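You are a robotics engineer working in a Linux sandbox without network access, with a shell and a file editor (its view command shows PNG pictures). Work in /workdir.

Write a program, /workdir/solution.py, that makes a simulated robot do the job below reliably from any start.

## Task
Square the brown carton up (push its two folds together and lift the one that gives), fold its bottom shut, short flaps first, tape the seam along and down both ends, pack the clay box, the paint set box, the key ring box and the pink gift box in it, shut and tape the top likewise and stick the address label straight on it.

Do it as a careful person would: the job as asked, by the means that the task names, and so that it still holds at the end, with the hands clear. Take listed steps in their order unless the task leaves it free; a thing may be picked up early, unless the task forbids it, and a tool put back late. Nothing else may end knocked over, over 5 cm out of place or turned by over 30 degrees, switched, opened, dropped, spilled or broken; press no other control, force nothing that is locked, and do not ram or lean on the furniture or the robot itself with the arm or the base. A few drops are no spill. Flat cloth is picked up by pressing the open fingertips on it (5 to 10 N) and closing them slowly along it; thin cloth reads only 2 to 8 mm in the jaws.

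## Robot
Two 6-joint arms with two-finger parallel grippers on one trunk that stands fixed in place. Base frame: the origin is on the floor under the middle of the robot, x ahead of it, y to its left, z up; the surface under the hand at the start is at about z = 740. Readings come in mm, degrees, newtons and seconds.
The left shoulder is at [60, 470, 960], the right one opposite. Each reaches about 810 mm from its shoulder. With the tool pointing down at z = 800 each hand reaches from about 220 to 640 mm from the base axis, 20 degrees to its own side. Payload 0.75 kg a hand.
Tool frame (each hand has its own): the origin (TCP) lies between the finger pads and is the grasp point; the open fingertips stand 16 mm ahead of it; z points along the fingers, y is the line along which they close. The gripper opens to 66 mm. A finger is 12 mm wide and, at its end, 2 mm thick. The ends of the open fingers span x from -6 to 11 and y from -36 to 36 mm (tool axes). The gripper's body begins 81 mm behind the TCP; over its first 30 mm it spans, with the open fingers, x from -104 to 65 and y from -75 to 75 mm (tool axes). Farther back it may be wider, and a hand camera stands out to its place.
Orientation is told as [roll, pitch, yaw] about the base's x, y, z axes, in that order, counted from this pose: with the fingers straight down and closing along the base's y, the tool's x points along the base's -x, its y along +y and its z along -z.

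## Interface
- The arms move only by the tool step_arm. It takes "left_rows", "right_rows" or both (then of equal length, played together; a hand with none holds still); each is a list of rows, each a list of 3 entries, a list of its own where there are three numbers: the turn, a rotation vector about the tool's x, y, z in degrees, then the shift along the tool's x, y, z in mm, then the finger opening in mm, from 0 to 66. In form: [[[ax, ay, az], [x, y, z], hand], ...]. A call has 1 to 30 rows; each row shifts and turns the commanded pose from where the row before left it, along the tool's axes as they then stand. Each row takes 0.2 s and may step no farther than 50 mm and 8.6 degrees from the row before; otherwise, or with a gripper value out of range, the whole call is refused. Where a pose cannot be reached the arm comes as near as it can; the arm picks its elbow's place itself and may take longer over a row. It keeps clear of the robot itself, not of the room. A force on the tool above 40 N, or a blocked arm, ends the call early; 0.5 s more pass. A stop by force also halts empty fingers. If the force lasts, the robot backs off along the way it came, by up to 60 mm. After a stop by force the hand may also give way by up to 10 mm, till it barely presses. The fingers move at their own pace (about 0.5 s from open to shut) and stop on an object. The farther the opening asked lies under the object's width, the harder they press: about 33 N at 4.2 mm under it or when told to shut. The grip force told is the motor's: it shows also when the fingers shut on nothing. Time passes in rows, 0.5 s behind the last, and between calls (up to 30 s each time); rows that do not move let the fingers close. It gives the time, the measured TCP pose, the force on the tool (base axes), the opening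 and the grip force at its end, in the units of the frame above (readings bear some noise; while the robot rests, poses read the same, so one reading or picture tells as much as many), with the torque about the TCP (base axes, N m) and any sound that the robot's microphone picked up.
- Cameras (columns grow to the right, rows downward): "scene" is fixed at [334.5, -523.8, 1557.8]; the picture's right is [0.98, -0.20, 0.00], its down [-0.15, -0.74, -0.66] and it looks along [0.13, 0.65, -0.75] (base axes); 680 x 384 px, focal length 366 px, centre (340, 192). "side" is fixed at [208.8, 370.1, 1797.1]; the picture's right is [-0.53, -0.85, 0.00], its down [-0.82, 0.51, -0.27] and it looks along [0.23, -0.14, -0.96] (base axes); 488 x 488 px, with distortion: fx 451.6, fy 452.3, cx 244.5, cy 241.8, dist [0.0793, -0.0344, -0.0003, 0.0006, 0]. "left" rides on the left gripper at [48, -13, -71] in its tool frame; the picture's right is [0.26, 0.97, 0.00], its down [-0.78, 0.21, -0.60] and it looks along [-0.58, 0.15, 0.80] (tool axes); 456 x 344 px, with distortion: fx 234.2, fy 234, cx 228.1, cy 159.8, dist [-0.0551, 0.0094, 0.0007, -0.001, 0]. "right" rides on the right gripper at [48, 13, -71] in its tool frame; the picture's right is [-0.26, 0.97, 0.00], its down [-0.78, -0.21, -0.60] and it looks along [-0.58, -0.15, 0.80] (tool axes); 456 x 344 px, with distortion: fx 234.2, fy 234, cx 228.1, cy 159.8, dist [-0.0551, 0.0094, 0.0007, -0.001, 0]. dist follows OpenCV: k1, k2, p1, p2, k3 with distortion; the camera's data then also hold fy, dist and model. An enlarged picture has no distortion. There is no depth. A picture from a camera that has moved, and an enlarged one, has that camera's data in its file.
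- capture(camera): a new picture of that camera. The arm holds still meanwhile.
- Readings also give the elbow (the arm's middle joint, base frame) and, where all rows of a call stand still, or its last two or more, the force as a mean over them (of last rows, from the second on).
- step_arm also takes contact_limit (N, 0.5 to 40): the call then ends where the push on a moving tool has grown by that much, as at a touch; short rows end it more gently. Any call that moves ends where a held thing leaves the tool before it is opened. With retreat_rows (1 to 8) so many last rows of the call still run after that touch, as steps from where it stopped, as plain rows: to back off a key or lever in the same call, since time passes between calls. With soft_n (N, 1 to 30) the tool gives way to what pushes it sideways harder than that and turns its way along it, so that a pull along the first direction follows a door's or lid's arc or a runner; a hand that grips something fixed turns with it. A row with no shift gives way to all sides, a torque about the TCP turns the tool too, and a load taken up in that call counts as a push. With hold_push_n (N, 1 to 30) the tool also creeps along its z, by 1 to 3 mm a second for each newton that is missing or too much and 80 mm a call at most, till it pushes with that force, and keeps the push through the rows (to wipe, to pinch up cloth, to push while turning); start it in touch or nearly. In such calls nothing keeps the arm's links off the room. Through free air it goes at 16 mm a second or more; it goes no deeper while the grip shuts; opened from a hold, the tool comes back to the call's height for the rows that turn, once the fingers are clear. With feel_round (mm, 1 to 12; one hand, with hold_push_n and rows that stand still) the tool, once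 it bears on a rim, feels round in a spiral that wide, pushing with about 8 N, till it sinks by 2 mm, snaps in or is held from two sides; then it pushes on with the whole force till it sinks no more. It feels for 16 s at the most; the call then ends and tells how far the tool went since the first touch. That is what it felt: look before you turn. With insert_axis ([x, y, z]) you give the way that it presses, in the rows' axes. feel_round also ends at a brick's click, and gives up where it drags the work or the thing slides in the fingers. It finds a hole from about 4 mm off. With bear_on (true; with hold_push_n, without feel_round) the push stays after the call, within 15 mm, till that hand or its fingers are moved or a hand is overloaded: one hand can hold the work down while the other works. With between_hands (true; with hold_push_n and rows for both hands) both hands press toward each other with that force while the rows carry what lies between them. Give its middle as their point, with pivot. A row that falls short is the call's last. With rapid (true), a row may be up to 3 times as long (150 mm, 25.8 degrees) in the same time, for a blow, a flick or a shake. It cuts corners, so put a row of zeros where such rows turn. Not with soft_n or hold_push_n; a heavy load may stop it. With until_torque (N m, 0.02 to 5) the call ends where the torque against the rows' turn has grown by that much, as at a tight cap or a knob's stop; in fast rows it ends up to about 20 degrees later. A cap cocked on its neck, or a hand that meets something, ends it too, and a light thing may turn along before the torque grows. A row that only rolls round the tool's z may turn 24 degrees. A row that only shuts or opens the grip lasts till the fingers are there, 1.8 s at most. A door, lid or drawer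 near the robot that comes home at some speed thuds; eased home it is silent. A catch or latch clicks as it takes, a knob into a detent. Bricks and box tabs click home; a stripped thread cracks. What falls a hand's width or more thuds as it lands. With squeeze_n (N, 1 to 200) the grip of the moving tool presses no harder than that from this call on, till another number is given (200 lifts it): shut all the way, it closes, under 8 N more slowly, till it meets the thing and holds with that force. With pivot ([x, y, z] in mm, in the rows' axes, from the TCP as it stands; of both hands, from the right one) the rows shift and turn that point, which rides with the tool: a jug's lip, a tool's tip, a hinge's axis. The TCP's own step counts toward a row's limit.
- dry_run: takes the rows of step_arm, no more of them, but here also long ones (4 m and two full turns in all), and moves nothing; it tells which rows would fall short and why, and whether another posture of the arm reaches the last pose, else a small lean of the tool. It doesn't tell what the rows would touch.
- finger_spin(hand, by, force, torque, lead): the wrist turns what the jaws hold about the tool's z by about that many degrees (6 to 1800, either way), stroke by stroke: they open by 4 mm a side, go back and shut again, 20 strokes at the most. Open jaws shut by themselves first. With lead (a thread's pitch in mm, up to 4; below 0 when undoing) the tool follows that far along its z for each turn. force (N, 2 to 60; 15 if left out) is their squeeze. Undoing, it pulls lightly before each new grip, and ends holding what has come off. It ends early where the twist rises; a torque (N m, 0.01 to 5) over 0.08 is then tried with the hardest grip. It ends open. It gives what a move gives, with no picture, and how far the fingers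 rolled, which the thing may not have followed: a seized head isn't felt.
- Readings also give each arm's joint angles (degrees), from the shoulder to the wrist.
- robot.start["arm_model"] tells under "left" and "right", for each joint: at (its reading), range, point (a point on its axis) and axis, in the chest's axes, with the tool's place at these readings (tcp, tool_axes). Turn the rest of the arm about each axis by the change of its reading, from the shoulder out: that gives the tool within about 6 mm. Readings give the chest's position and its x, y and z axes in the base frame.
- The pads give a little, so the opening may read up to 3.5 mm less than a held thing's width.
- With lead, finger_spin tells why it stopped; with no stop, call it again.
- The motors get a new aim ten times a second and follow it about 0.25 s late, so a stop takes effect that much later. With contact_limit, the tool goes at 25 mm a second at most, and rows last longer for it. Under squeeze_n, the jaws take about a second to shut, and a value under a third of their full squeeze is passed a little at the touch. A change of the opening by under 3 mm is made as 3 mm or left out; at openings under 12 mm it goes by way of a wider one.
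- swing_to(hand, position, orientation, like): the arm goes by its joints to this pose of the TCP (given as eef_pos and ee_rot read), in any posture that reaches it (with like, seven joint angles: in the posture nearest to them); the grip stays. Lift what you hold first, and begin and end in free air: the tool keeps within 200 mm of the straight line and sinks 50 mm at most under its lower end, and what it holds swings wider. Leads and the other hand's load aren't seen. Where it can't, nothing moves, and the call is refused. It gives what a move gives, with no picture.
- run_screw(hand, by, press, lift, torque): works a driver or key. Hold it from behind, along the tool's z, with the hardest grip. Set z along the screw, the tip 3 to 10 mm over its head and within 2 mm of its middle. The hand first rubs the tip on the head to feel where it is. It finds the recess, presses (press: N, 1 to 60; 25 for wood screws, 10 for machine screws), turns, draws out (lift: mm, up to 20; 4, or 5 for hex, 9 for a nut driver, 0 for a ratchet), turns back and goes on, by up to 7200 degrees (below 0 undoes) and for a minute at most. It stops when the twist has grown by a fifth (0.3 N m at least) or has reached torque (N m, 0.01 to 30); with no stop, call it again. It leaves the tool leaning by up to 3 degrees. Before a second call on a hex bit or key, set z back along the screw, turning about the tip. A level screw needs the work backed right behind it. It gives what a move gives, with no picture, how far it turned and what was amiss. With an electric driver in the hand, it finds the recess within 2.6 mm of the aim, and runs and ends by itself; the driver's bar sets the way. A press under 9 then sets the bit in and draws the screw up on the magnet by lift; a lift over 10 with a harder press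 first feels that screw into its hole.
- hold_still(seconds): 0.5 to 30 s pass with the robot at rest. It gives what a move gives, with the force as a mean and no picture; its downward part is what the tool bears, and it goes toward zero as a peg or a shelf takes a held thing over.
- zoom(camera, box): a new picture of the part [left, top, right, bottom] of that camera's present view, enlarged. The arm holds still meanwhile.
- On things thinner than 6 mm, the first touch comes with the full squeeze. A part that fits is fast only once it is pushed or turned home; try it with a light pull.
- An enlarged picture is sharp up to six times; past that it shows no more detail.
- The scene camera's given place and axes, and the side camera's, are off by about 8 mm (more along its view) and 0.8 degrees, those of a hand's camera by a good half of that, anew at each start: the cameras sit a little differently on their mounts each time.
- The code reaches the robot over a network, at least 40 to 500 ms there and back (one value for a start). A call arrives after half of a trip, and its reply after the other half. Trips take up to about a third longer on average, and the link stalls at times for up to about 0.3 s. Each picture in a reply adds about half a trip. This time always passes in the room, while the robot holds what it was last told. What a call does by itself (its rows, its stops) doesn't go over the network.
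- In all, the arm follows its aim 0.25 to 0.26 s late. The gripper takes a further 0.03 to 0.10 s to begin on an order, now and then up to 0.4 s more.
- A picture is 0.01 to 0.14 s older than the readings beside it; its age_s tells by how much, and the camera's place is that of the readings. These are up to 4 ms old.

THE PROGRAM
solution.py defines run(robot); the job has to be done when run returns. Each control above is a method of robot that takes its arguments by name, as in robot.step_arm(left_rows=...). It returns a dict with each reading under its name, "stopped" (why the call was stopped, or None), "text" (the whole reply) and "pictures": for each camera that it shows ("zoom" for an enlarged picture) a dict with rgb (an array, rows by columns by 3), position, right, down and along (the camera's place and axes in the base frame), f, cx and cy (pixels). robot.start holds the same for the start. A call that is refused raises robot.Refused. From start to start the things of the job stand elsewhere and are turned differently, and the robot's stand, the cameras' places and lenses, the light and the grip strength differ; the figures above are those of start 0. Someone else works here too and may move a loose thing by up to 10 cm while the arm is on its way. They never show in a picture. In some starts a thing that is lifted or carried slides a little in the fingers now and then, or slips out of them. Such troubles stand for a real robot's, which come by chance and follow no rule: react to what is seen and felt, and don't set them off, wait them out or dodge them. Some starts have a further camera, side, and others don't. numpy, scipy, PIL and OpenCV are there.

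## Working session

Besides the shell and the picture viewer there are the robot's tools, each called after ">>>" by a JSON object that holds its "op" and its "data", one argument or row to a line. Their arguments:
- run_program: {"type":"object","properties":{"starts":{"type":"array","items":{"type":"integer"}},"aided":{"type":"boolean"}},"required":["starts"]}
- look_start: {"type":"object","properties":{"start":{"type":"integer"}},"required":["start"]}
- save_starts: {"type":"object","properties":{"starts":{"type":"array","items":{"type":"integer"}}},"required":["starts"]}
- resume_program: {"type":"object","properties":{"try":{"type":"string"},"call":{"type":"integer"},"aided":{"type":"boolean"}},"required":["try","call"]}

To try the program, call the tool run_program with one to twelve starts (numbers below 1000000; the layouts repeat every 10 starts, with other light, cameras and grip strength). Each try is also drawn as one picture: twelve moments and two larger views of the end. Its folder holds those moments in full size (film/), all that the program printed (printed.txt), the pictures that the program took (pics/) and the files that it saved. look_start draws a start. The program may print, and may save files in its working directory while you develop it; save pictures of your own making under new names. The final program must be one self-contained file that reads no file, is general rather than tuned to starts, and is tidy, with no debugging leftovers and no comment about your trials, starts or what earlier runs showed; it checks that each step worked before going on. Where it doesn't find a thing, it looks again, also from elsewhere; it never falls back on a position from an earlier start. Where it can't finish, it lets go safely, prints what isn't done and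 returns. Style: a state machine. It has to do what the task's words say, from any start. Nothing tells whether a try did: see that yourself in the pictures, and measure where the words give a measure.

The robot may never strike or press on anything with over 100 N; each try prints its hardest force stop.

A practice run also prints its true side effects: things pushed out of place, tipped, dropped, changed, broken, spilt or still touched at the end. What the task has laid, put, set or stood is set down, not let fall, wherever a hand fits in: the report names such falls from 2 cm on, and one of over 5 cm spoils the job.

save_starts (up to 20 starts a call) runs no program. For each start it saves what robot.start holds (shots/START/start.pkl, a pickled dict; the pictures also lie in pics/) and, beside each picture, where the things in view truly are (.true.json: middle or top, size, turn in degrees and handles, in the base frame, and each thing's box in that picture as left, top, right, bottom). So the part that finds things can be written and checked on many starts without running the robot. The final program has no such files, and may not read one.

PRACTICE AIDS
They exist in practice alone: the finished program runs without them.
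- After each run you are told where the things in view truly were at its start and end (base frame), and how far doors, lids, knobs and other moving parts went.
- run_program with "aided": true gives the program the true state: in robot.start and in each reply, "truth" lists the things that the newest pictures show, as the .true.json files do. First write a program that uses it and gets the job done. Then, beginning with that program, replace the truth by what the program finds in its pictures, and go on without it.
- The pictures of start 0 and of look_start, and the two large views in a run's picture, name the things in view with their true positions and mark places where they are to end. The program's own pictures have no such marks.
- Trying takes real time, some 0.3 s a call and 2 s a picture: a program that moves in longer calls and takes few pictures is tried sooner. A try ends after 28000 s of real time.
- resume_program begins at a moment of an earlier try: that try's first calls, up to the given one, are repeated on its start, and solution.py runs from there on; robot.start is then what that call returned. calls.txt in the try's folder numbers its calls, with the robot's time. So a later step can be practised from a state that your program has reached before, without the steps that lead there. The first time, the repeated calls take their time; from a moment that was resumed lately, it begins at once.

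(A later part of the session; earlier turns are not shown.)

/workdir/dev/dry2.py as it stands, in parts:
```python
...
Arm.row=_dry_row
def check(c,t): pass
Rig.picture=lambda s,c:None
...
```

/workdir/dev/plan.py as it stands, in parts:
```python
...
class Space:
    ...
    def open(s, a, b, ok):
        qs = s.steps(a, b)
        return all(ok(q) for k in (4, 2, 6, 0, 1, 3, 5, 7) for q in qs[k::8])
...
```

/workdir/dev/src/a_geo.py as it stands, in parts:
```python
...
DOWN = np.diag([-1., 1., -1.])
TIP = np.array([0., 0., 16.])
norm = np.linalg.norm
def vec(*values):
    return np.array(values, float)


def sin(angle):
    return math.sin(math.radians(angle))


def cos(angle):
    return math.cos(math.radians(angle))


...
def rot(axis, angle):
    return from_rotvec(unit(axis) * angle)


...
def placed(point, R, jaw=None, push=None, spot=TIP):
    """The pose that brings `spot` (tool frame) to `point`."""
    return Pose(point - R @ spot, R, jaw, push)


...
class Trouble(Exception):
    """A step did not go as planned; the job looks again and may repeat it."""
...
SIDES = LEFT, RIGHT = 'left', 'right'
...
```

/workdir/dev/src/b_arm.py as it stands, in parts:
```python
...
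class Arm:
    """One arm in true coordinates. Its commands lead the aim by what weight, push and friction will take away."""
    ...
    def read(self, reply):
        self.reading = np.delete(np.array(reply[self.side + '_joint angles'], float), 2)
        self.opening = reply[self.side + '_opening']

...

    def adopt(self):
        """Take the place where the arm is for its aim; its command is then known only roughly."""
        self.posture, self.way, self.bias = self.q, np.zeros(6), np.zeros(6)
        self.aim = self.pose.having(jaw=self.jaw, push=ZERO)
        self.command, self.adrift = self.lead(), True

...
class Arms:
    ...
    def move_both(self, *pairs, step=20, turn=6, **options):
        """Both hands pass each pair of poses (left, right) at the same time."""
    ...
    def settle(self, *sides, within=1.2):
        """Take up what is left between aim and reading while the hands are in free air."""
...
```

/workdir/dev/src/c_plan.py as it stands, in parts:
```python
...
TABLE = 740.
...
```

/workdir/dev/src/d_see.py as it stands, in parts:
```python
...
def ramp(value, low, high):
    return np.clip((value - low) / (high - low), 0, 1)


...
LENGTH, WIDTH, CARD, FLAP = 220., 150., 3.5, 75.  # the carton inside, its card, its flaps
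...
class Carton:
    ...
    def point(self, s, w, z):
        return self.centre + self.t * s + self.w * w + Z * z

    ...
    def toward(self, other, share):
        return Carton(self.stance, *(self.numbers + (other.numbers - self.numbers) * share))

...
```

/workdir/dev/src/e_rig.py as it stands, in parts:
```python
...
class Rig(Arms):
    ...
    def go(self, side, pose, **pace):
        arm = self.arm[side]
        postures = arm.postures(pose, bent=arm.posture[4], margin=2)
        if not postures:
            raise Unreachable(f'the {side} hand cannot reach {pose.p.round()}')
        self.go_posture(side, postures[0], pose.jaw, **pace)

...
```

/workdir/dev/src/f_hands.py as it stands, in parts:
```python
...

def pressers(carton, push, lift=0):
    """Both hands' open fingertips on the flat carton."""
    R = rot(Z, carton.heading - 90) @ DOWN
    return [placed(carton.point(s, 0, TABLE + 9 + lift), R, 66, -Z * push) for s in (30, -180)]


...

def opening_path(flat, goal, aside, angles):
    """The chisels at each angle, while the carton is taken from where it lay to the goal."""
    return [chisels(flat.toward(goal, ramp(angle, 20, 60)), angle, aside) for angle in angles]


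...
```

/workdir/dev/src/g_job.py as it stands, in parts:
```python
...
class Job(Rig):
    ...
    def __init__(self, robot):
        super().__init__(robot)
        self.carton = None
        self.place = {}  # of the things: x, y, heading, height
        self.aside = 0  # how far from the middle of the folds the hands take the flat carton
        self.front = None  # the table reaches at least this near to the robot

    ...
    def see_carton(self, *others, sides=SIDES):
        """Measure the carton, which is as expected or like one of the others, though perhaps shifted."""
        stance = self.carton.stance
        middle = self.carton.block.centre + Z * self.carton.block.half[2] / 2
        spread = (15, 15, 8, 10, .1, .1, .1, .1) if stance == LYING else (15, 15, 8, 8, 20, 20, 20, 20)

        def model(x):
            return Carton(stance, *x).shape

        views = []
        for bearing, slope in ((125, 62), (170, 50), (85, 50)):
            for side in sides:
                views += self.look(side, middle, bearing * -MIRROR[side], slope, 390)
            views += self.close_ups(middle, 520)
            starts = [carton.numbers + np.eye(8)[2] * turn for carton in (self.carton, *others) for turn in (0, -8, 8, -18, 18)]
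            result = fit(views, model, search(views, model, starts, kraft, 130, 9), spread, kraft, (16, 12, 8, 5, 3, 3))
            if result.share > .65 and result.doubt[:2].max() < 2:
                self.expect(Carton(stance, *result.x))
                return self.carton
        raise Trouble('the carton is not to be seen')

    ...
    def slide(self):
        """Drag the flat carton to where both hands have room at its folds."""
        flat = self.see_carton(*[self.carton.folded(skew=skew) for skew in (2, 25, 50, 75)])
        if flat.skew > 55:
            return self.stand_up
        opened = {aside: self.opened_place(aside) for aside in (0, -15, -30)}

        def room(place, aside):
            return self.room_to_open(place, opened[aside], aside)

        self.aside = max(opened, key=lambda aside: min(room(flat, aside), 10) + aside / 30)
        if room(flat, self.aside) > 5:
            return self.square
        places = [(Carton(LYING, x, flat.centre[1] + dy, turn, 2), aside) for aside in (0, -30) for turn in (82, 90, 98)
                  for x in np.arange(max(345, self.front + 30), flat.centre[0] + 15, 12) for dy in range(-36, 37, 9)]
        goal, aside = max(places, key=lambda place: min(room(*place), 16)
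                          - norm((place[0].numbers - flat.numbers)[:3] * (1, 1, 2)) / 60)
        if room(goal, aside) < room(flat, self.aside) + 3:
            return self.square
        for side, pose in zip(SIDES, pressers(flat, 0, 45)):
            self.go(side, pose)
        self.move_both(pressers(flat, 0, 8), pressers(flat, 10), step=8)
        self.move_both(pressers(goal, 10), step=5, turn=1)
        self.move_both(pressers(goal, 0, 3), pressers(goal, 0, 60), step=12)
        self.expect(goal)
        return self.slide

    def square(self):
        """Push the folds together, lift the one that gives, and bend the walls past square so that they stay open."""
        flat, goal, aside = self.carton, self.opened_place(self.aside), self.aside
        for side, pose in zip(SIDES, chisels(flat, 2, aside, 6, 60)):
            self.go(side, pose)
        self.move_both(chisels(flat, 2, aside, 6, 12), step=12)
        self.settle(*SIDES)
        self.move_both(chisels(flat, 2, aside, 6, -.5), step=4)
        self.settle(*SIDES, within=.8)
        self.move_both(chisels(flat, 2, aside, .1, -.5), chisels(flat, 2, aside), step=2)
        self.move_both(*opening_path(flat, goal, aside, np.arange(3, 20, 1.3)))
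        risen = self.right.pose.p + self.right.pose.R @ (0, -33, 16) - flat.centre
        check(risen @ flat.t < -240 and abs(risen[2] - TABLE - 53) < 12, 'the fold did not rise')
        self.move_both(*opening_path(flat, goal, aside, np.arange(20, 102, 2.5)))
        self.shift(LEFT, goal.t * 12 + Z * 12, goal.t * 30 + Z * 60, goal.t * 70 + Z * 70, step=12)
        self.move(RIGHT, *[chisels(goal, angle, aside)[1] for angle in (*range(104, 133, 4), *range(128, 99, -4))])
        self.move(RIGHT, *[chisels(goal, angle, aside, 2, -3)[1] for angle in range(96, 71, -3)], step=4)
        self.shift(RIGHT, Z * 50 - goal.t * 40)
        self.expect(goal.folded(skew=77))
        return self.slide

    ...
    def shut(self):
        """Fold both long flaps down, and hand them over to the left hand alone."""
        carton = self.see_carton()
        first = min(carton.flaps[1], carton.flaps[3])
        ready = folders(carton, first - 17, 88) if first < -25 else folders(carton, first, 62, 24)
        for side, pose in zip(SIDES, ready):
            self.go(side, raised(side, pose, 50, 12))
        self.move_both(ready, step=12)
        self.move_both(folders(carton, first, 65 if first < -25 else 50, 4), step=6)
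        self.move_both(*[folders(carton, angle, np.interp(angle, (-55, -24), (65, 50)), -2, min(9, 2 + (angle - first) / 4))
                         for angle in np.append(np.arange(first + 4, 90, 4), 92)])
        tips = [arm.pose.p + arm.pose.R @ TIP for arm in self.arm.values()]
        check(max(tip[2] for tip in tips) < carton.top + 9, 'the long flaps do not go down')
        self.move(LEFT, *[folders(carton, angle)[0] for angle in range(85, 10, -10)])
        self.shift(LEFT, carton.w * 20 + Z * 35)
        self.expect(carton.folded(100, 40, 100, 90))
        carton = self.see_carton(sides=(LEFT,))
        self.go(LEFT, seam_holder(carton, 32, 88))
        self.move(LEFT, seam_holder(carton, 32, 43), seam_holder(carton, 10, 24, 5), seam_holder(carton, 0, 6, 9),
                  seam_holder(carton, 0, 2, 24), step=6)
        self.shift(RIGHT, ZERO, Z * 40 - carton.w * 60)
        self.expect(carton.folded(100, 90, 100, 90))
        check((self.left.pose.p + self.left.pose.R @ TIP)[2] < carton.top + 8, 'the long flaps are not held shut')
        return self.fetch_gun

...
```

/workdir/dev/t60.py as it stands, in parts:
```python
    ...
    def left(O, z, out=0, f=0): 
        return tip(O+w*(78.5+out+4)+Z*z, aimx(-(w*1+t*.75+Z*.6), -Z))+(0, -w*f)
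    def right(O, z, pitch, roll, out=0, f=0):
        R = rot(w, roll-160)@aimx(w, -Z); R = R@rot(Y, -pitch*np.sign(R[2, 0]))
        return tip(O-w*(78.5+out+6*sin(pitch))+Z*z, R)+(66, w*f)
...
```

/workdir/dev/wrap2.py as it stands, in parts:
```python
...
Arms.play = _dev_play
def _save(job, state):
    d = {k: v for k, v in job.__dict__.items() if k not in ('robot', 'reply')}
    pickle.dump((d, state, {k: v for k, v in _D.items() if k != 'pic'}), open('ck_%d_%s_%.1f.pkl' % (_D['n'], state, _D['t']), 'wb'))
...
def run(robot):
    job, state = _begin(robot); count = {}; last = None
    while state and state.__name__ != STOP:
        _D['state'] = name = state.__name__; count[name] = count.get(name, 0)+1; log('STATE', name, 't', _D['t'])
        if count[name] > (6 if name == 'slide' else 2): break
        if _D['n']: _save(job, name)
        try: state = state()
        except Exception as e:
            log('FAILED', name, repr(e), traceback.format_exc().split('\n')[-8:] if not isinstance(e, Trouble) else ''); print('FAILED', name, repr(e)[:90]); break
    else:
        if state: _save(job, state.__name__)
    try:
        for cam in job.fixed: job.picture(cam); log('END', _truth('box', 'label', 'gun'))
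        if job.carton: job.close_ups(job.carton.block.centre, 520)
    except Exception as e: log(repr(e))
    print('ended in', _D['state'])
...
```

View /workdir/runs/090_start0/film.png

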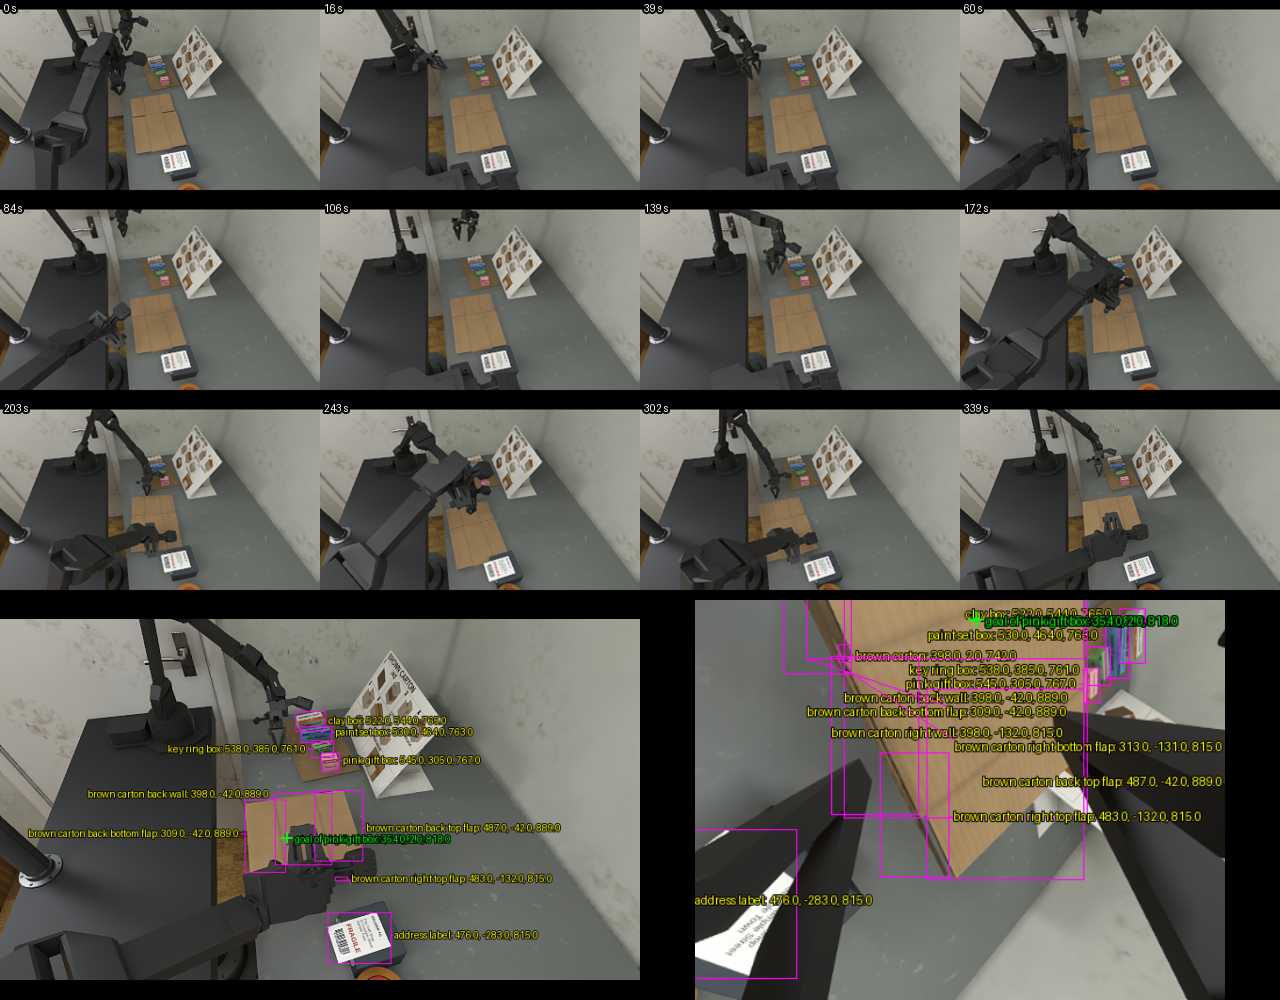

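```bash
cd /workdir/dev
python3 - <<'E'
p='src/f_hands.py'; s=open(p).read()
a=s.index("def pressers"); b=s.index("def opening_path")
s=s[:a]+'''def pressers(carton, push, lift=0, came_from=None):
    """Both hands' open fingertips on the flat carton; they lean into the way that they have come."""
    R, poses = rot(Z, carton.heading - 90) @ DOWN, []
    for s in (30, -180):
        way = carton.point(s, 0, 0) - (came_from or carton).point(s, 0, 0)
        poses.append(placed(carton.point(s, 0, TABLE + 9 + lift), R, 66, way * 4 / max(norm(way), 8) - Z * push))
    return poses


def chisels(carton, angle, aside, off=0., lifts=(0., 0.)):
    """The left fingers, shut, at the fold on the table; one right finger in the notch of the fold that rises."""
    def by_angle(angles, values):
        return np.interp(angle, angles, values)

    square = rot(Z, carton.heading - 90)
    along = carton.t * by_angle((20, 35, 60, 90, 104, 115), (25, 13, 9, 4, 3, 0)) * (not off)
    down = Z * by_angle((15, 35, 60, 90, 130), (0, 3, 9, 14, 12)) * (not off)
    notch = carton.point(-LENGTH / 2 - WIDTH * cos(angle) - 1.5 * sin(angle) - off, aside,
                         TABLE + CARD + WIDTH * sin(angle) + lifts[1])
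    return (placed(carton.point(LENGTH / 2 + 1 + off, aside, TABLE + CARD + lifts[0]),
                   square @ rot(X, -by_angle((65, 100), (28, 41))) @ DOWN, 0, -along, spot=(0, -2, 16)),
            placed(notch, square @ rot(X, by_angle((8, 45, 90), (15, 40, 45))) @ DOWN, 66, along - down,
                   spot=(0, -33, 16)))


'''+s[b:]
s=s.replace("angle, aside) for angle in angles]","angle, aside, 0, (-1, 0)) for angle in angles]")
open(p,'w').write(s)
p='src/g_job.py'; s=open(p).read()
s=s.replace("result.share > .65 and result.doubt[:2].max() < 2","result.share > .5 and result.doubt[:2].max() < 2")
s=s.replace("""        self.move_both(pressers(goal, 10), step=5, turn=1)
""","""        self.move_both(pressers(flat.toward(goal, .1), 10, 0, flat), pressers(goal, 10, 0, flat), step=5, turn=1)
""")
a=s.index("        for side, pose in zip(SIDES, chisels(flat, 2, aside, 6, 60))"); b=s.index("        self.move_both(*opening_path(flat, goal, aside, np.arange(20")
s=s[:a]+'''        lifts = vec(.7, (0, 1.2, -1.2)[self.tries % 3])

        def span():
            return norm(self.left.point((0, -2, 16)) - self.right.point((0, -33, 16)))

        for side, pose in zip(SIDES, chisels(flat, 2, aside, 6, lifts + 60)):
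            self.go(side, pose)
        self.move_both(chisels(flat, 2, aside, 6, lifts + 12), step=12)
        self.settle(*SIDES)
        self.move_both(chisels(flat, 2, aside, 6, lifts), step=4)
        self.settle(*SIDES, within=.8)
        self.move_both(chisels(flat, 2, aside, .1, lifts), *[chisels(flat, 2, aside, 0, lifts)] * 2, step=2)
        closed = span()
        # The walls part only if both fingertips bear near the hinges, so the left one slides down across its hinge.
        self.move_both(*[chisels(flat, angle, aside, 0, lifts - (4.5 * ramp(angle, 8, 20), 0)) for angle in range(3, 22)])
        if not 3 < closed - span() < 16:
            self.move_both(*[chisels(flat, angle, aside, 0, lifts) for angle in range(20, 1, -2)])
            self.move_both(chisels(flat, 2, aside, 1, lifts), chisels(flat, 2, aside, 6, lifts + 60), step=8)
            raise Trouble('the walls did not part')
'''+s[b:]
s=s.replace("np.arange(20, 102, 2.5)","np.arange(22, 102, 2.5)").replace("chisels(goal, angle, aside, 2, -3)[1]","chisels(goal, angle, aside, 2, (0, -3))[1]")
s=s.replace("        self.aside = 0  #","        self.tries = 0  # how often the present step has failed\n        self.aside = 0  #")
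s=s.replace("tips = [arm.pose.p + arm.pose.R @ TIP for arm in self.arm.values()]\n        check(max(tip[2] for tip in tips) < carton.top + 9","check(max(arm.point(TIP)[2] for arm in self.arm.values()) < carton.top + 9")
s=s.replace("(self.left.pose.p + self.left.pose.R @ TIP)[2]","self.left.point(TIP)[2]")
open(p,'w').write(s)
p='src/b_arm.py'; s=open(p).read()
s=s.replace('''    def adopt(self):''','''    def point(self, spot):
        return self.pose.p + self.pose.R @ spot

    def adopt(self):''')
open(p,'w').write(s)
p='wrap2.py'; s=open(p).read()
s=s.replace("""        if count[name] > (6 if name == 'slide' else 2): break""","""        if count[name] > (9 if name == 'slide' else 3): break""")
s=s.replace("""print('FAILED', name, repr(e)[:90]); break""","""print('FAILED', name, repr(e)[:90])
            if name == 'square' and 'part' in str(e): job.tries += 1; state = job.slide; continue
            break""")
s=s.replace("def _save(","""_span = Arm.point
def _save(""")
open(p,'w').write(s)
E
sed -i 's/^_span = Arm.point$//' wrap2.py; ./mk.sh wrap.py wrap2.py; sed -i 's/^def check(c,t): pass/def check(c,t): pass/' dry2.py; python3 dry2.py 0
```

```text
ended in fetch_gun
  stand_up left room 7 room0@1275 [290  56 896];
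0 calls 80 cpu 3
```

>>> {"op": "run_program", "data": {
  "starts": [10,12,13,25,16,8],
  "aided": true
}}

```text
start 10: the program ran to its end; ended at 460 s after 243 calls; force stops 0; side effects: carton front bottom is still touched; carton back bottom is still touched; picture: runs/091_start10/film.png
truly, at the start (base frame, mm): brown carton middle [430.0, 100.0, 742.0], turned -90.0 degrees; clay box middle [523.0, 544.0, 765.0], turned 8.0 degrees; brown carton inside top [385.0, 100.0, 818.0], turned -90.0 degrees; paint set box middle [530.0, 464.0, 763.0], turned 1.0 degrees; key ring box middle [538.0, 384.0, 761.0], turned 11.0 degrees; pink gift box middle [546.0, 305.0, 767.0], turned -2.0 degrees; address label middle [469.0, -250.0, 815.0], turned -90.0 degrees; brown carton back bottom flap middle [341.0, -50.0, 751.0], turned to 0.0 degrees (shut 90.0, open 0.0); brown carton front bottom flap middle [341.0, 100.0, 742.0], turned to 0.0 degrees (shut 90.0, open 0.0); brown carton back wall middle [430.0, -50.0, 751.0], turned to 178.0 degrees (shut 90.0, open 0.0); brown carton left bottom flap middle [345.0, 135.0, 748.0], turned to 0.0 degrees (shut 90.0, open 0.0); brown carton left wall middle [430.0, 135.0, 748.0], turned to 2.0 degrees (shut 90.0, open 0.0); brown carton back top flap middle [519.0, -50.0, 751.0], turned to 0.0 degrees (shut 90.0, open 0.0); brown carton front top flap middle [519.0, 100.0, 742.0], turned to 0.0 degrees (shut 90.0, open 0.0); brown carton left top flap middle [515.0, 135.0, 748.0], turned to 0.0 degrees (shut 90.0, open 0.0); order ware board middle [529.0, 424.0, 744.0], turned 5.0 degrees
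truly, at the end (base frame, mm): brown carton middle [341.0, -118.0, 866.0], turned -39.0 degrees; clay box middle [523.0, 544.0, 765.0], turned 8.0 degrees; brown carton inside top [390.0, -59.0, 911.0], turned -39.0 degrees; paint set box middle [530.0, 464.0, 763.0], turned 1.0 degrees; key ring box middle [538.0, 384.0, 761.0], turned 11.0 degrees; pink gift box middle [546.0, 305.0, 767.0], turned -2.0 degrees; address label middle [469.0, -250.0, 815.0], turned -90.0 degrees; brown carton left bottom flap middle [334.0, -15.0, 905.0], turned to 101.8 degrees (shut 90.0, open 0.0); brown carton front bottom flap middle [365.0, -89.0, 917.0], turned to 90.6 degrees (shut 90.0, open 0.0); brown carton back bottom flap middle [441.0, -7.0, 955.0], turned to 6.9 degrees (shut 90.0, open 0.0); brown carton left wall middle [306.0, 10.0, 866.0], turned to 87.4 degrees (shut 90.0, open 0.0); brown carton right bottom flap middle [451.0, -107.0, 905.0], turned to 101.9 degrees (shut 90.0, open 0.0); brown carton back wall middle [444.0, -4.0, 866.0], turned to 92.6 degrees (shut 90.0, open 0.0); brown carton right wall middle [479.0, -132.0, 866.0], turned to 87.4 degrees (shut 90.0, open 0.0); brown carton left top flap middle [306.0, 10.0, 781.0], turned to 0.0 degrees (shut 90.0, open 0.0); brown carton front top flap middle [342.0, -116.0, 778.0], turned to 3.4 degrees (shut 90.0, open 0.0)
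truly, parts that move: brown carton back bottom flap turns from 90 (shut) to 0 (open) degrees: 0 at the start, -5.7 to 6.9 on the way, 6.9 at the end; brown carton front bottom flap turns from 90 (shut) to 0 (open) degrees: 0 at the start, -5.5 to 90.6 on the way, 90.6 at the end; brown carton back wall turns from 90 (shut) to 0 (open) degrees: 178 at the start, 70.7 to 178 on the way, 92.6 at the end; brown carton left bottom flap turns from 90 (shut) to 0 (open) degrees: 0 at the start, 0 to 172 on the way, 101.8 at the end; brown carton left wall turns from 90 (shut) to 0 (open) degrees: 2 at the start, 2 to 109.3 on the way, 87.4 at the end; brown carton back top flap turns from 90 (shut) to 0 (open) degrees: 0 at the start, -0.8 to 0.5 on the way, -0.7 at the end; brown carton front top flap turns from 90 (shut) to 0 (open) degrees: 0 at the start, 0 to 3.4 on the way, 3.4 at the end; brown carton left top flap turns from 90 (shut) to 0 (open) degrees: 0 at the start, 0 to 0 on the way, 0 at the end
FAILED square Trouble('the walls did not part')
FAILED square Trouble('the walls did not part')
ended in fetch_gun

start 12: the program ran to its end; ended at 329 s after 165 calls; force stops 0; side effects: carton back bottom is still touched; carton front bottom is still touched; picture: runs/091_start12/film.png
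truly, at the start (base frame, mm): brown carton middle [448.0, 87.0, 742.0], turned -97.0 degrees; clay box middle [449.0, 291.0, 765.0], turned 175.0 degrees; brown carton inside top [404.0, 92.0, 818.0], turned -97.0 degrees; paint set box middle [460.0, 370.0, 763.0], turned 168.0 degrees; key ring box middle [471.0, 449.0, 761.0], turned 178.0 degrees; pink gift box middle [482.0, 529.0, 767.0], turned 165.0 degrees; address label middle [481.0, -255.0, 815.0], turned -96.0 degrees; red tape gun middle [456.0, -429.0, 769.0], turned 2.0 degrees; order ware board middle [470.0, 409.0, 744.0], turned 172.0 degrees; brown carton left bottom flap middle [368.0, 132.0, 748.0], turned to 0.0 degrees (shut 90.0, open 0.0); brown carton left wall middle [452.0, 122.0, 748.0], turned to 2.0 degrees (shut 90.0, open 0.0); orange t-shirt middle [694.0, -658.0, 772.0], its own corners (two of the hem, then the upper outer ends) [[690.0, -579.0, 741.0], [698.0, -651.0, 741.0], [596.0, -707.0, 741.0], [771.0, -603.0, 741.0]], the middle of its top edge [672.0, -742.0, 745.0], 21% lying open; brown carton front bottom flap middle [360.0, 98.0, 742.0], turned to 0.0 degrees (shut 90.0, open 0.0); brown carton left top flap middle [537.0, 111.0, 748.0], turned to 0.0 degrees (shut 90.0, open 0.0); brown carton front top flap middle [536.0, 76.0, 742.0], turned to 0.0 degrees (shut 90.0, open 0.0); label feeder middle [507.0, -258.0, 777.0], turned -96.0 degrees
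truly, at the end (base frame, mm): brown carton middle [363.0, -103.0, 866.0], turned -39.0 degrees; clay box middle [449.0, 291.0, 765.0], turned 175.0 degrees; brown carton inside top [411.0, -43.0, 911.0], turned -39.0 degrees; paint set box middle [460.0, 370.0, 763.0], turned 168.0 degrees; key ring box middle [471.0, 449.0, 761.0], turned 178.0 degrees; pink gift box middle [482.0, 529.0, 767.0], turned 165.0 degrees; address label middle [481.0, -255.0, 815.0], turned -96.0 degrees; brown carton left bottom flap middle [354.0, 0.0, 905.0], turned to 101.6 degrees (shut 90.0, open 0.0); brown carton back bottom flap middle [440.0, -17.0, 917.0], turned to 90.6 degrees (shut 90.0, open 0.0); brown carton front bottom flap middle [387.0, -74.0, 917.0], turned to 90.6 degrees (shut 90.0, open 0.0); brown carton left wall middle [326.0, 25.0, 866.0], turned to 87.3 degrees (shut 90.0, open 0.0); brown carton back wall middle [464.0, 12.0, 866.0], turned to 92.7 degrees (shut 90.0, open 0.0); brown carton right bottom flap middle [473.0, -91.0, 905.0], turned to 101.5 degrees (shut 90.0, open 0.0); brown carton right wall middle [501.0, -115.0, 866.0], turned to 87.3 degrees (shut 90.0, open 0.0); brown carton left top flap middle [326.0, 25.0, 781.0], turned to 0.0 degrees (shut 90.0, open 0.0); brown carton front top flap middle [365.0, -101.0, 778.0], turned to 4.2 degrees (shut 90.0, open 0.0)
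truly, parts that move: brown carton left bottom flap turns from 90 (shut) to 0 (open) degrees: 0 at the start, 0 to 172 on the way, 101.6 at the end; brown carton left wall turns from 90 (shut) to 0 (open) degrees: 2 at the start, 2 to 108.7 on the way, 87.3 at the end; brown carton front bottom flap turns from 90 (shut) to 0 (open) degrees: 0 at the start, -3.9 to 90.6 on the way, 90.6 at the end; brown carton left top flap turns from 90 (shut) to 0 (open) degrees: 0 at the start, 0 to 0 on the way, 0 at the end; brown carton front top flap turns from 90 (shut) to 0 (open) degrees: 0 at the start, 0 to 4.2 on the way, 4.2 at the end; door lever turns from 0 (shut) to 40 (open) degrees: -0 at the start, -0 to -0 on the way, -0 at the end; brown carton back bottom flap turns from 90 (shut) to 0 (open) degrees: 0 at the start, -5.8 to 90.6 on the way, 90.6 at the end; brown carton back wall turns from 90 (shut) to 0 (open) degrees: 178 at the start, 71.3 to 178 on the way, 92.7 at the end
ended in fetch_gun

start 13: the program ran to its end; ended at 314 s after 170 calls; force stops 0; side effects: carton front bottom is still touched; carton back bottom is still touched; picture: runs/091_start13/film.png
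truly, at the start (base frame, mm): brown carton middle [460.0, 105.0, 742.0], turned -106.0 degrees; clay box middle [467.0, 301.0, 765.0], turned -167.0 degrees; brown carton inside top [417.0, 117.0, 818.0], turned -106.0 degrees; paint set box middle [453.0, 380.0, 763.0], turned -174.0 degrees; key ring box middle [439.0, 458.0, 761.0], turned -164.0 degrees; pink gift box middle [425.0, 537.0, 767.0], turned -177.0 degrees; address label middle [423.0, -260.0, 815.0], turned -94.0 degrees; order ware board middle [451.0, 420.0, 744.0], turned -170.0 degrees; brown carton back bottom flap middle [334.0, -15.0, 751.0], turned to 0.0 degrees (shut 90.0, open 0.0); brown carton back wall middle [420.0, -39.0, 751.0], turned to 178.0 degrees (shut 90.0, open 0.0); brown carton right wall middle [410.0, -73.0, 744.0], turned to 2.0 degrees (shut 90.0, open 0.0); brown carton back top flap middle [505.0, -63.0, 751.0], turned to 0.0 degrees (shut 90.0, open 0.0); brown carton right top flap middle [492.0, -96.0, 744.0], turned to -0.0 degrees (shut 90.0, open 0.0); brown carton front bottom flap middle [374.0, 129.0, 742.0], turned to 0.0 degrees (shut 90.0, open 0.0); brown carton left bottom flap middle [387.0, 162.0, 748.0], turned to 0.0 degrees (shut 90.0, open 0.0); brown carton left wall middle [469.0, 139.0, 748.0], turned to 2.0 degrees (shut 90.0, open 0.0)
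truly, at the end (base frame, mm): brown carton middle [347.0, -133.0, 866.0], turned -38.0 degrees; clay box middle [467.0, 301.0, 765.0], turned -167.0 degrees; brown carton inside top [395.0, -73.0, 911.0], turned -38.0 degrees; paint set box middle [453.0, 380.0, 763.0], turned -174.0 degrees; key ring box middle [439.0, 458.0, 761.0], turned -164.0 degrees; pink gift box middle [425.0, 537.0, 767.0], turned -177.0 degrees; address label middle [423.0, -260.0, 815.0], turned -94.0 degrees; brown carton left bottom flap middle [338.0, -29.0, 903.0], turned to 104.7 degrees (shut 90.0, open 0.0); brown carton front bottom flap middle [371.0, -103.0, 916.0], turned to 90.7 degrees (shut 90.0, open 0.0); brown carton left wall middle [310.0, -5.0, 866.0], turned to 87.4 degrees (shut 90.0, open 0.0); brown carton back bottom flap middle [448.0, -16.0, 955.0], turned to -0.8 degrees (shut 90.0, open 0.0); brown carton right bottom flap middle [457.0, -120.0, 905.0], turned to 101.5 degrees (shut 90.0, open 0.0); brown carton back wall middle [448.0, -17.0, 866.0], turned to 92.6 degrees (shut 90.0, open 0.0); brown carton right wall middle [485.0, -144.0, 866.0], turned to 87.4 degrees (shut 90.0, open 0.0); brown carton left top flap middle [310.0, -5.0, 781.0], turned to 0.0 degrees (shut 90.0, open 0.0); brown carton back top flap middle [449.0, -15.0, 778.0], turned to -3.2 degrees (shut 90.0, open 0.0)
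truly, parts that move: brown carton back bottom flap turns from 90 (shut) to 0 (open) degrees: 0 at the start, -3.4 to 1.5 on the way, -0.8 at the end; brown carton back wall turns from 90 (shut) to 0 (open) degrees: 178 at the start, 73.1 to 178 on the way, 92.6 at the end; brown carton right wall turns from 90 (shut) to 0 (open) degrees: 2 at the start, 2 to 106.9 on the way, 87.4 at the end; brown carton back top flap turns from 90 (shut) to 0 (open) degrees: 0 at the start, -3.2 to 0.5 on the way, -3.2 at the end; brown carton right top flap turns from 90 (shut) to 0 (open) degrees: -0 at the start, -0 to -0 on the way, 0 at the end; brown carton front bottom flap turns from 90 (shut) to 0 (open) degrees: 0 at the start, -1.5 to 90.7 on the way, 90.7 at the end; brown carton left bottom flap turns from 90 (shut) to 0 (open) degrees: 0 at the start, 0 to 172 on the way, 104.7 at the end; brown carton left wall turns from 90 (shut) to 0 (open) degrees: 2 at the start, 2 to 106.9 on the way, 87.4 at the end
ended in fetch_gun

start 25: the program ran to its end; ended at 226 s after 114 calls; force stops 1, the hardest at 40 N; side effects: carton left is still touched; picture: runs/091_start25/film.png
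truly, at the start (base frame, mm): brown carton middle [480.0, 100.0, 742.0], turned -90.0 degrees; clay box middle [461.0, 574.0, 765.0], turned 0.0 degrees; brown carton inside top [435.0, 100.0, 818.0], turned -90.0 degrees; paint set box middle [458.0, 494.0, 763.0], turned -7.0 degrees; key ring box middle [454.0, 414.0, 761.0], turned 3.0 degrees; pink gift box middle [451.0, 334.0, 767.0], turned -10.0 degrees; address label middle [519.0, -250.0, 815.0], turned -90.0 degrees; red tape gun middle [505.0, -405.0, 769.0], turned 0.0 degrees; order ware board middle [451.0, 454.0, 744.0], turned -3.0 degrees; door lever middle [139.0, 671.0, 1021.0], turned to -0.0 degrees (shut 0.0, open 40.0); orange t-shirt middle [744.0, -658.0, 772.0], its own corners (two of the hem, then the upper outer ends) [[740.0, -579.0, 741.0], [748.0, -651.0, 741.0], [646.0, -707.0, 741.0], [821.0, -603.0, 741.0]], the middle of its top edge [722.0, -742.0, 745.0], 21% lying open; brown carton left bottom flap middle [395.0, 135.0, 748.0], turned to 0.0 degrees (shut 90.0, open 0.0); label feeder middle [545.0, -250.0, 777.0], turned -90.0 degrees; brown carton left wall middle [480.0, 135.0, 748.0], turned to 2.0 degrees (shut 90.0, open 0.0); brown carton front bottom flap middle [391.0, 100.0, 742.0], turned to 0.0 degrees (shut 90.0, open 0.0)
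truly, at the end (base frame, mm): clay box middle [461.0, 574.0, 765.0], turned 0.0 degrees; brown carton inside top [376.0, 63.0, 818.0], turned -90.0 degrees; paint set box middle [458.0, 494.0, 763.0], turned -7.0 degrees; key ring box middle [454.0, 414.0, 761.0], turned 3.0 degrees; pink gift box middle [451.0, 334.0, 767.0], turned -10.0 degrees; address label middle [521.0, -255.0, 815.0], turned -90.0 degrees; brown carton left wall middle [420.0, 98.0, 748.0], turned to 2.0 degrees (shut 90.0, open 0.0); brown carton left bottom flap middle [336.0, 98.0, 748.0], turned to -0.0 degrees (shut 90.0, open 0.0); brown carton front bottom flap middle [332.0, 63.0, 742.0], turned to 0.2 degrees (shut 90.0, open 0.0); brown carton left top flap middle [505.0, 98.0, 748.0], turned to 0.0 degrees (shut 90.0, open 0.0); brown carton back wall middle [420.0, -87.0, 751.0], turned to 178.0 degrees (shut 90.0, open 0.0); brown carton back bottom flap middle [331.0, -87.0, 751.0], turned to 0.2 degrees (shut 90.0, open 0.0); brown carton front top flap middle [509.0, 63.0, 742.0], turned to 0.0 degrees (shut 90.0, open 0.0); brown carton back top flap middle [509.0, -87.0, 751.0], turned to 0.2 degrees (shut 90.0, open 0.0); label feeder middle [547.0, -255.0, 777.0], turned -90.0 degrees; order ware board middle [451.0, 454.0, 744.0], turned -3.0 degrees
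truly, parts that move: door lever turns from 0 (shut) to 40 (open) degrees: -0 at the start, -0 to -0 on the way, -0 at the end; brown carton left bottom flap turns from 90 (shut) to 0 (open) degrees: 0 at the start, 0 to 0.1 on the way, -0 at the end; brown carton left wall turns from 90 (shut) to 0 (open) degrees: 2 at the start, 2 to 2.1 on the way, 2 at the end; brown carton front bottom flap turns from 90 (shut) to 0 (open) degrees: 0 at the start, 0 to 0.2 on the way, 0.2 at the end; brown carton left top flap turns from 90 (shut) to 0 (open) degrees: 0 at the start, 0 to 0 on the way, 0 at the end; brown carton front top flap turns from 90 (shut) to 0 (open) degrees: 0 at the start, 0 to 0.1 on the way, 0 at the end; brown carton back bottom flap turns from 90 (shut) to 0 (open) degrees: 0 at the start, 0 to 0.2 on the way, 0.2 at the end; brown carton back wall turns from 90 (shut) to 0 (open) degrees: 178 at the start, 178 to 178 on the way, 178 at the end
FAILED square Trouble('the walls did not part')
FAILED square Stopped('stopped in row 12 (left hand): the force on the tool passed its limit at 40 N (th
ended in square

start 16: the program ran to its end; ended at 297 s after 142 calls; force stops 0; side effects: none; picture: runs/091_start16/film.png
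truly, at the start (base frame, mm): brown carton middle [430.0, 100.0, 742.0], turned -90.0 degrees; clay box middle [434.0, 284.0, 765.0], turned 179.0 degrees; brown carton inside top [385.0, 100.0, 818.0], turned -90.0 degrees; paint set box middle [439.0, 364.0, 763.0], turned 172.0 degrees; key ring box middle [445.0, 444.0, 761.0], turned -178.0 degrees; pink gift box middle [451.0, 524.0, 767.0], turned 169.0 degrees; address label middle [469.0, -250.0, 815.0], turned -90.0 degrees; brown carton back bottom flap middle [341.0, -50.0, 751.0], turned to 0.0 degrees (shut 90.0, open 0.0); brown carton front bottom flap middle [341.0, 100.0, 742.0], turned to 0.0 degrees (shut 90.0, open 0.0); order ware board middle [447.0, 404.0, 744.0], turned 176.0 degrees; brown carton left bottom flap middle [345.0, 135.0, 748.0], turned to 0.0 degrees (shut 90.0, open 0.0); brown carton back wall middle [430.0, -50.0, 751.0], turned to 178.0 degrees (shut 90.0, open 0.0); brown carton left wall middle [430.0, 135.0, 748.0], turned to 2.0 degrees (shut 90.0, open 0.0); brown carton back top flap middle [519.0, -50.0, 751.0], turned to 0.0 degrees (shut 90.0, open 0.0); brown carton front top flap middle [519.0, 100.0, 742.0], turned to 0.0 degrees (shut 90.0, open 0.0); brown carton left top flap middle [515.0, 135.0, 748.0], turned to 0.0 degrees (shut 90.0, open 0.0)
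truly, at the end (base frame, mm): brown carton middle [362.0, 71.0, 742.0], turned -89.0 degrees; clay box middle [434.0, 284.0, 765.0], turned 179.0 degrees; brown carton inside top [317.0, 70.0, 818.0], turned -89.0 degrees; paint set box middle [439.0, 364.0, 763.0], turned 172.0 degrees; key ring box middle [445.0, 444.0, 761.0], turned -178.0 degrees; pink gift box middle [451.0, 524.0, 767.0], turned 169.0 degrees; address label middle [469.0, -250.0, 815.0], turned -90.0 degrees; brown carton back bottom flap middle [276.0, -81.0, 751.0], turned to 0.1 degrees (shut 90.0, open 0.0); brown carton left bottom flap middle [276.0, 104.0, 748.0], turned to 0.0 degrees (shut 90.0, open 0.0); brown carton back wall middle [365.0, -79.0, 751.0], turned to 178.0 degrees (shut 90.0, open 0.0); brown carton left wall middle [361.0, 106.0, 748.0], turned to 2.0 degrees (shut 90.0, open 0.0); brown carton front bottom flap middle [273.0, 69.0, 742.0], turned to 0.1 degrees (shut 90.0, open 0.0); brown carton left top flap middle [446.0, 108.0, 748.0], turned to 0.0 degrees (shut 90.0, open 0.0); brown carton back top flap middle [454.0, -77.0, 751.0], turned to 0.1 degrees (shut 90.0, open 0.0); brown carton front top flap middle [451.0, 73.0, 742.0], turned to 0.1 degrees (shut 90.0, open 0.0); label feeder middle [495.0, -250.0, 777.0], turned -90.0 degrees
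truly, parts that move: brown carton back bottom flap turns from 90 (shut) to 0 (open) degrees: 0 at the start, 0 to 0.1 on the way, 0.1 at the end; brown carton front bottom flap turns from 90 (shut) to 0 (open) degrees: 0 at the start, 0 to 0.1 on the way, 0.1 at the end; brown carton left bottom flap turns from 90 (shut) to 0 (open) degrees: 0 at the start, 0 to 0 on the way, 0 at the end; brown carton back wall turns from 90 (shut) to 0 (open) degrees: 178 at the start, 177.9 to 178 on the way, 178 at the end; brown carton left wall turns from 90 (shut) to 0 (open) degrees: 2 at the start, 2 to 2.1 on the way, 2 at the end; brown carton back top flap turns from 90 (shut) to 0 (open) degrees: 0 at the start, 0 to 0.1 on the way, 0.1 at the end; brown carton front top flap turns from 90 (shut) to 0 (open) degrees: 0 at the start, 0 to 0.1 on the way, 0.1 at the end; brown carton left top flap turns from 90 (shut) to 0 (open) degrees: 0 at the start, 0 to 0 on the way, 0 at the end
FAILED square Trouble('the walls did not part')
FAILED square Trouble('the walls did not part')
ended in square

start 8: the program ran to its end; ended at 383 s after 186 calls; force stops 0; side effects: carton back bottom is still touched; carton front bottom is still touched; picture: runs/091_start8/film.png
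truly, at the start (base frame, mm): brown carton middle [380.0, 100.0, 742.0], turned -90.0 degrees; clay box middle [382.0, 293.0, 765.0], turned 176.0 degrees; brown carton inside top [335.0, 100.0, 818.0], turned -90.0 degrees; paint set box middle [392.0, 372.0, 763.0], turned 169.0 degrees; key ring box middle [402.0, 451.0, 761.0], turned 179.0 degrees; pink gift box middle [412.0, 531.0, 767.0], turned 166.0 degrees; address label middle [419.0, -250.0, 815.0], turned -90.0 degrees; brown carton back bottom flap middle [291.0, -50.0, 751.0], turned to 0.0 degrees (shut 90.0, open 0.0); brown carton front bottom flap middle [291.0, 100.0, 742.0], turned to 0.0 degrees (shut 90.0, open 0.0); brown carton back wall middle [380.0, -50.0, 751.0], turned to 178.0 degrees (shut 90.0, open 0.0); brown carton left bottom flap middle [295.0, 135.0, 748.0], turned to 0.0 degrees (shut 90.0, open 0.0); brown carton left wall middle [380.0, 135.0, 748.0], turned to 2.0 degrees (shut 90.0, open 0.0); brown carton back top flap middle [469.0, -50.0, 751.0], turned to 0.0 degrees (shut 90.0, open 0.0); brown carton front top flap middle [469.0, 100.0, 742.0], turned to 0.0 degrees (shut 90.0, open 0.0); brown carton left top flap middle [465.0, 135.0, 748.0], turned to 0.0 degrees (shut 90.0, open 0.0); order ware board middle [402.0, 411.0, 744.0], turned 173.0 degrees
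truly, at the end (base frame, mm): brown carton middle [357.0, -99.0, 866.0], turned -40.0 degrees; clay box middle [382.0, 293.0, 765.0], turned 176.0 degrees; brown carton inside top [406.0, -41.0, 911.0], turned -40.0 degrees; paint set box middle [392.0, 372.0, 763.0], turned 169.0 degrees; key ring box middle [402.0, 451.0, 761.0], turned 179.0 degrees; pink gift box middle [412.0, 531.0, 767.0], turned 166.0 degrees; address label middle [419.0, -250.0, 815.0], turned -90.0 degrees; brown carton left bottom flap middle [351.0, 4.0, 905.0], turned to 101.9 degrees (shut 90.0, open 0.0); brown carton back bottom flap middle [436.0, -15.0, 917.0], turned to 90.6 degrees (shut 90.0, open 0.0); brown carton front bottom flap middle [381.0, -70.0, 917.0], turned to 90.6 degrees (shut 90.0, open 0.0); brown carton left wall middle [324.0, 30.0, 866.0], turned to 87.4 degrees (shut 90.0, open 0.0); brown carton back wall middle [461.0, 14.0, 866.0], turned to 92.6 degrees (shut 90.0, open 0.0); brown carton right bottom flap middle [467.0, -90.0, 905.0], turned to 102.0 degrees (shut 90.0, open 0.0); brown carton right wall middle [494.0, -115.0, 866.0], turned to 87.4 degrees (shut 90.0, open 0.0); brown carton left top flap middle [324.0, 30.0, 781.0], turned to 0.0 degrees (shut 90.0, open 0.0); brown carton back top flap middle [462.0, 15.0, 778.0], turned to -2.1 degrees (shut 90.0, open 0.0)
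truly, parts that move: brown carton back bottom flap turns from 90 (shut) to 0 (open) degrees: 0 at the start, -4.1 to 90.6 on the way, 90.6 at the end; brown carton front bottom flap turns from 90 (shut) to 0 (open) degrees: 0 at the start, -3.9 to 90.6 on the way, 90.6 at the end; brown carton back wall turns from 90 (shut) to 0 (open) degrees: 178 at the start, 70.6 to 178 on the way, 92.6 at the end; brown carton left bottom flap turns from 90 (shut) to 0 (open) degrees: 0 at the start, 0 to 172 on the way, 101.9 at the end; brown carton left wall turns from 90 (shut) to 0 (open) degrees: 2 at the start, 2 to 109.4 on the way, 87.4 at the end; brown carton back top flap turns from 90 (shut) to 0 (open) degrees: 0 at the start, -2.1 to 1.3 on the way, -2.1 at the end; brown carton front top flap turns from 90 (shut) to 0 (open) degrees: 0 at the start, 0 to 1.5 on the way, 0.4 at the end; brown carton left top flap turns from 90 (shut) to 0 (open) degrees: 0 at the start, 0 to 0 on the way, 0 at the end
FAILED square Trouble('the walls did not part')
ended in fetch_gun
```

```bash
cd /workdir; for s in 10 12 13 25 16 8; do echo == $s; awk '/STATE/{st=$3} /truth/{tr=$0} /fit/{ft=$0} /STATE square/{print substr(ft,1,45), substr(tr,1,50)} st=="square" && /L125[0-9]|FAILED/' runs/091_start$s/log.txt | grep -v "L125[6-9]" | sed 's/ q\[[^]]*\]//g; s/ o[0-9.]* / /g' | cut -c1-130 | awk '!/L124[0-9]/'; done; grep -n "closed = span" solution.py
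```

```text
== 10
81    fit 4 [431.5  97.   82.8   1.9   0.     81    truth Bw=178 fbf=0 lw=2 ftf=0
93   L1250 l e[-17.3 -27.7   3.7] F[-6  4  5] r e[-14.6  22.8   8. ] F[ 8  8 -4]
94   L1252 l e[-17.1 -27.8   1.7] F[ 5 -2 -8] r e[-11.3  25.3  10.7] F[1 1 4]
95   L1253 l e[ 0.4  0.8 -0.2] F[ 1 -2 -6] r e[-3.1 -0.2 -0.7] F[ 1  1 -6]
95 FAILED square Trouble('the walls did not part') 
112    fit 4 [417.7  96.   85.4   2.    0.    112    truth fbf=0 lw=2 Bw=178 Btf=0 ftf=0
124   L1250 l e[ 0.9 -1.9  5.8] F[-9 19 14] r e[ 0.5 -4.3 -2.8] F[ 8 -9 -4]
125   L1252 l e[-18.6 -28.6   6.2] F[ 0 -1 -6] r e[-12.6  25.4   9. ] F[1 0 4]
126   L1253 l e[-0.8  0.1 -0. ] F[ 0  0 -7] r e[-1.9 -2.1 -2.8] F[ 1  0 -6]
126 FAILED square Trouble('the walls did not part') 
132    fit 4 [415.9 103.9  85.    2.    0.    132    truth Bbf=0 fbf=0 Bw=178 lw=2 Btf=0
144   L1250 l e[-0.2 -0.7  2.5] F[-4 17  9] r e[0.4 2.1 1.6] F[ 7 -7  0]
146   L1255 l e[ 9.4 11.8 -1.4] F[1 9 2] r e[ 5.3 -7.1  0.7] F[ -7 -12  16]
== 12
79    fit 4 [365.6  86.5  90.4   2.3   0.     79    truth C[363.0, 87.0, 742.0] y-89.0 t0 lw=2 f
89   L1250 l e[-1.3 -1.9  2.5] F[-9 19 11] r e[2.5 2.4 3.2] F[ 9 -5 -1]
91   L1255 l e[10.9 15.2 -2. ] F[ 0 11  3] r e[ 3.5 -3.8  2. ] F[ -9 -15  18]
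== 13
79    fit 4 [361.3 126.9  90.6   1.7   0.     79    truth C[362.0, 124.0, 742.0] y-90.0 t0 lw=2 
90   L1250 l e[-0.6 -1.7  2.4] F[-4 17 11] r e[2.6 3.5 5.4] F[ 8 -5  0]
92   L1255 l e[ 8.3 13.1 -2.3] F[ 0 10  4] r e[ 3.3 -5.9  2. ] F[-10 -15  16]
== 25
78    fit 4 [409.9  95.9  91.    1.8   0.     78    truth lw=2 Bw=178 fbf=0 rw=2 ftf=0
89   L1250 l e[ 0.8 -2.3  6. ] F[-7 19 15] r e[ 3.3 -4.1 -0.8] F[ 9 -9 -3]
90   L1252 l e[-12.2 -22.1   8.1] F[-1  0 -4] r e[-16.   26.4   8.5] F[-1  0  4]
91   L1253 l e[-1.1 -0.   0.6] F[ 1  0 -6] r e[-1.7  0.9  0.1] F[ 1  1 -6]
91 FAILED square Trouble('the walls did not part') 
97    fit 4 [406.5 113.4  90.1   1.8   0.     97    truth lbf=0 Bbf=0 lw=2 Bw=178 rw=2 Btf=0 rtf
109   L1250 l e[-12.4 -22.    5. ] F[-1  1  3] r e[-15.2  25.3   8.6] F[ 9  8 -4]
110   L1255 l e[0. 0. 0.] F[ 6 -4  0] r e[0. 0. 0.] F[-3 -1  2]
110 FAILED square Stopped('stopped in row 12 (left hand): the force on the tool passed its limit at 40 N (the readings are from af
== 16
79    fit 4 [347.1 100.3  90.3   1.8   0.     79    truth C[349.0, 100.0, 742.0] y-90.0 t0 lw=2 
91   L1250 l e[ 0.5 -2.3  5.9] F[-6 18 12] r e[ 4.6 -4.7 -1.5] F[ 8 -8 -2]
92   L1252 l e[-10.7 -19.3   8.8] F[ 0  0 -4] r e[-11.2  22.7   9.6] F[0 1 4]
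93   L1253 l e[-0.7  0.9  1.6] F[ 0 -1 -7] r e[-1.2 -0.7 -2. ] F[ 0  2 -7]
93 FAILED square Trouble('the walls did not part') 
99    fit 4 [348.8 115.7  89.9   1.7   0.     99    truth C[350.0, 115.0, 742.0] y-90.0 t0 Bbf=0
109   L1250 l e[ -7.9 -19.8   5.6] F[-3  2  4] r e[-11.4  18.9   8.5] F[ 6  8 -5]
111   L1255 l e[ 3.3 -6.5  8. ] F[3 0 9] r e[ -5.2  -1.3 -14.2] F[-5 -6  1]
121    fit 4 [358.9  71.   91.1   1.9   0.    121    truth C[360.0, 71.0, 742.0] y-89.0 t0 lw=2 
130   L1250 l e[ 0.2 -0.6  2.7] F[-4 18  9] r e[ 3.9 -2.4  1.7] F[ 9 -7 -3]
131   L1252 l e[ 0.8 -1.1  1.7] F[ 8  9 -3] r e[2.9 1.6 2.8] F[  1 -13   5]
132   L1253 l e[ 2.5 -0.2  2.1] F[ 5 -3 -6] r e[-0.3 -0.  -0.1] F[ 0  1 -7]
132 FAILED square Trouble('the walls did not part') 
138    fit 4 [360.2  71.6  91.4   1.9   0.    138    truth C[362.0, 71.0, 742.0] y-89.0 t0 Bbf=0
== 8
79    fit 4 [374.3  93.6  89.4   2.1   0.     79    truth fbf=0 lw=2 Bw=178 ftf=0
91   L1250 l e[ 1.3 -1.5  5.7] F[-9 19 14] r e[ 3.6 -3.6  0.3] F[ 7 -9 -4]
92   L1252 l e[-12.  -18.9   6. ] F[-1  0 -6] r e[-10.1  23.9   9.5] F[0 1 4]
93   L1253 l e[-0.7  1.4 -0.7] F[ 0 -1 -7] r e[-0.2  2.1  0.2] F[ 0  0 -7]
93 FAILED square Trouble('the walls did not part') 
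99    fit 4 [374.8  99.6  89.1   2.    0.     99    truth Bbf=0 lbf=0 Bw=178 lw=2 fbf=0 Btf=0 ft
110   L1250 l e[-0.3 -1.7  2.9] F[-4 17 11] r e[1.  1.7 3. ] F[ 7 -6  0]
112   L1255 l e[11.3 13.2 -1.9] F[ 1 11  2] r e[ 4.5 -5.9  1.6] F[ -8 -13  16]
1248:        closed = span()
```

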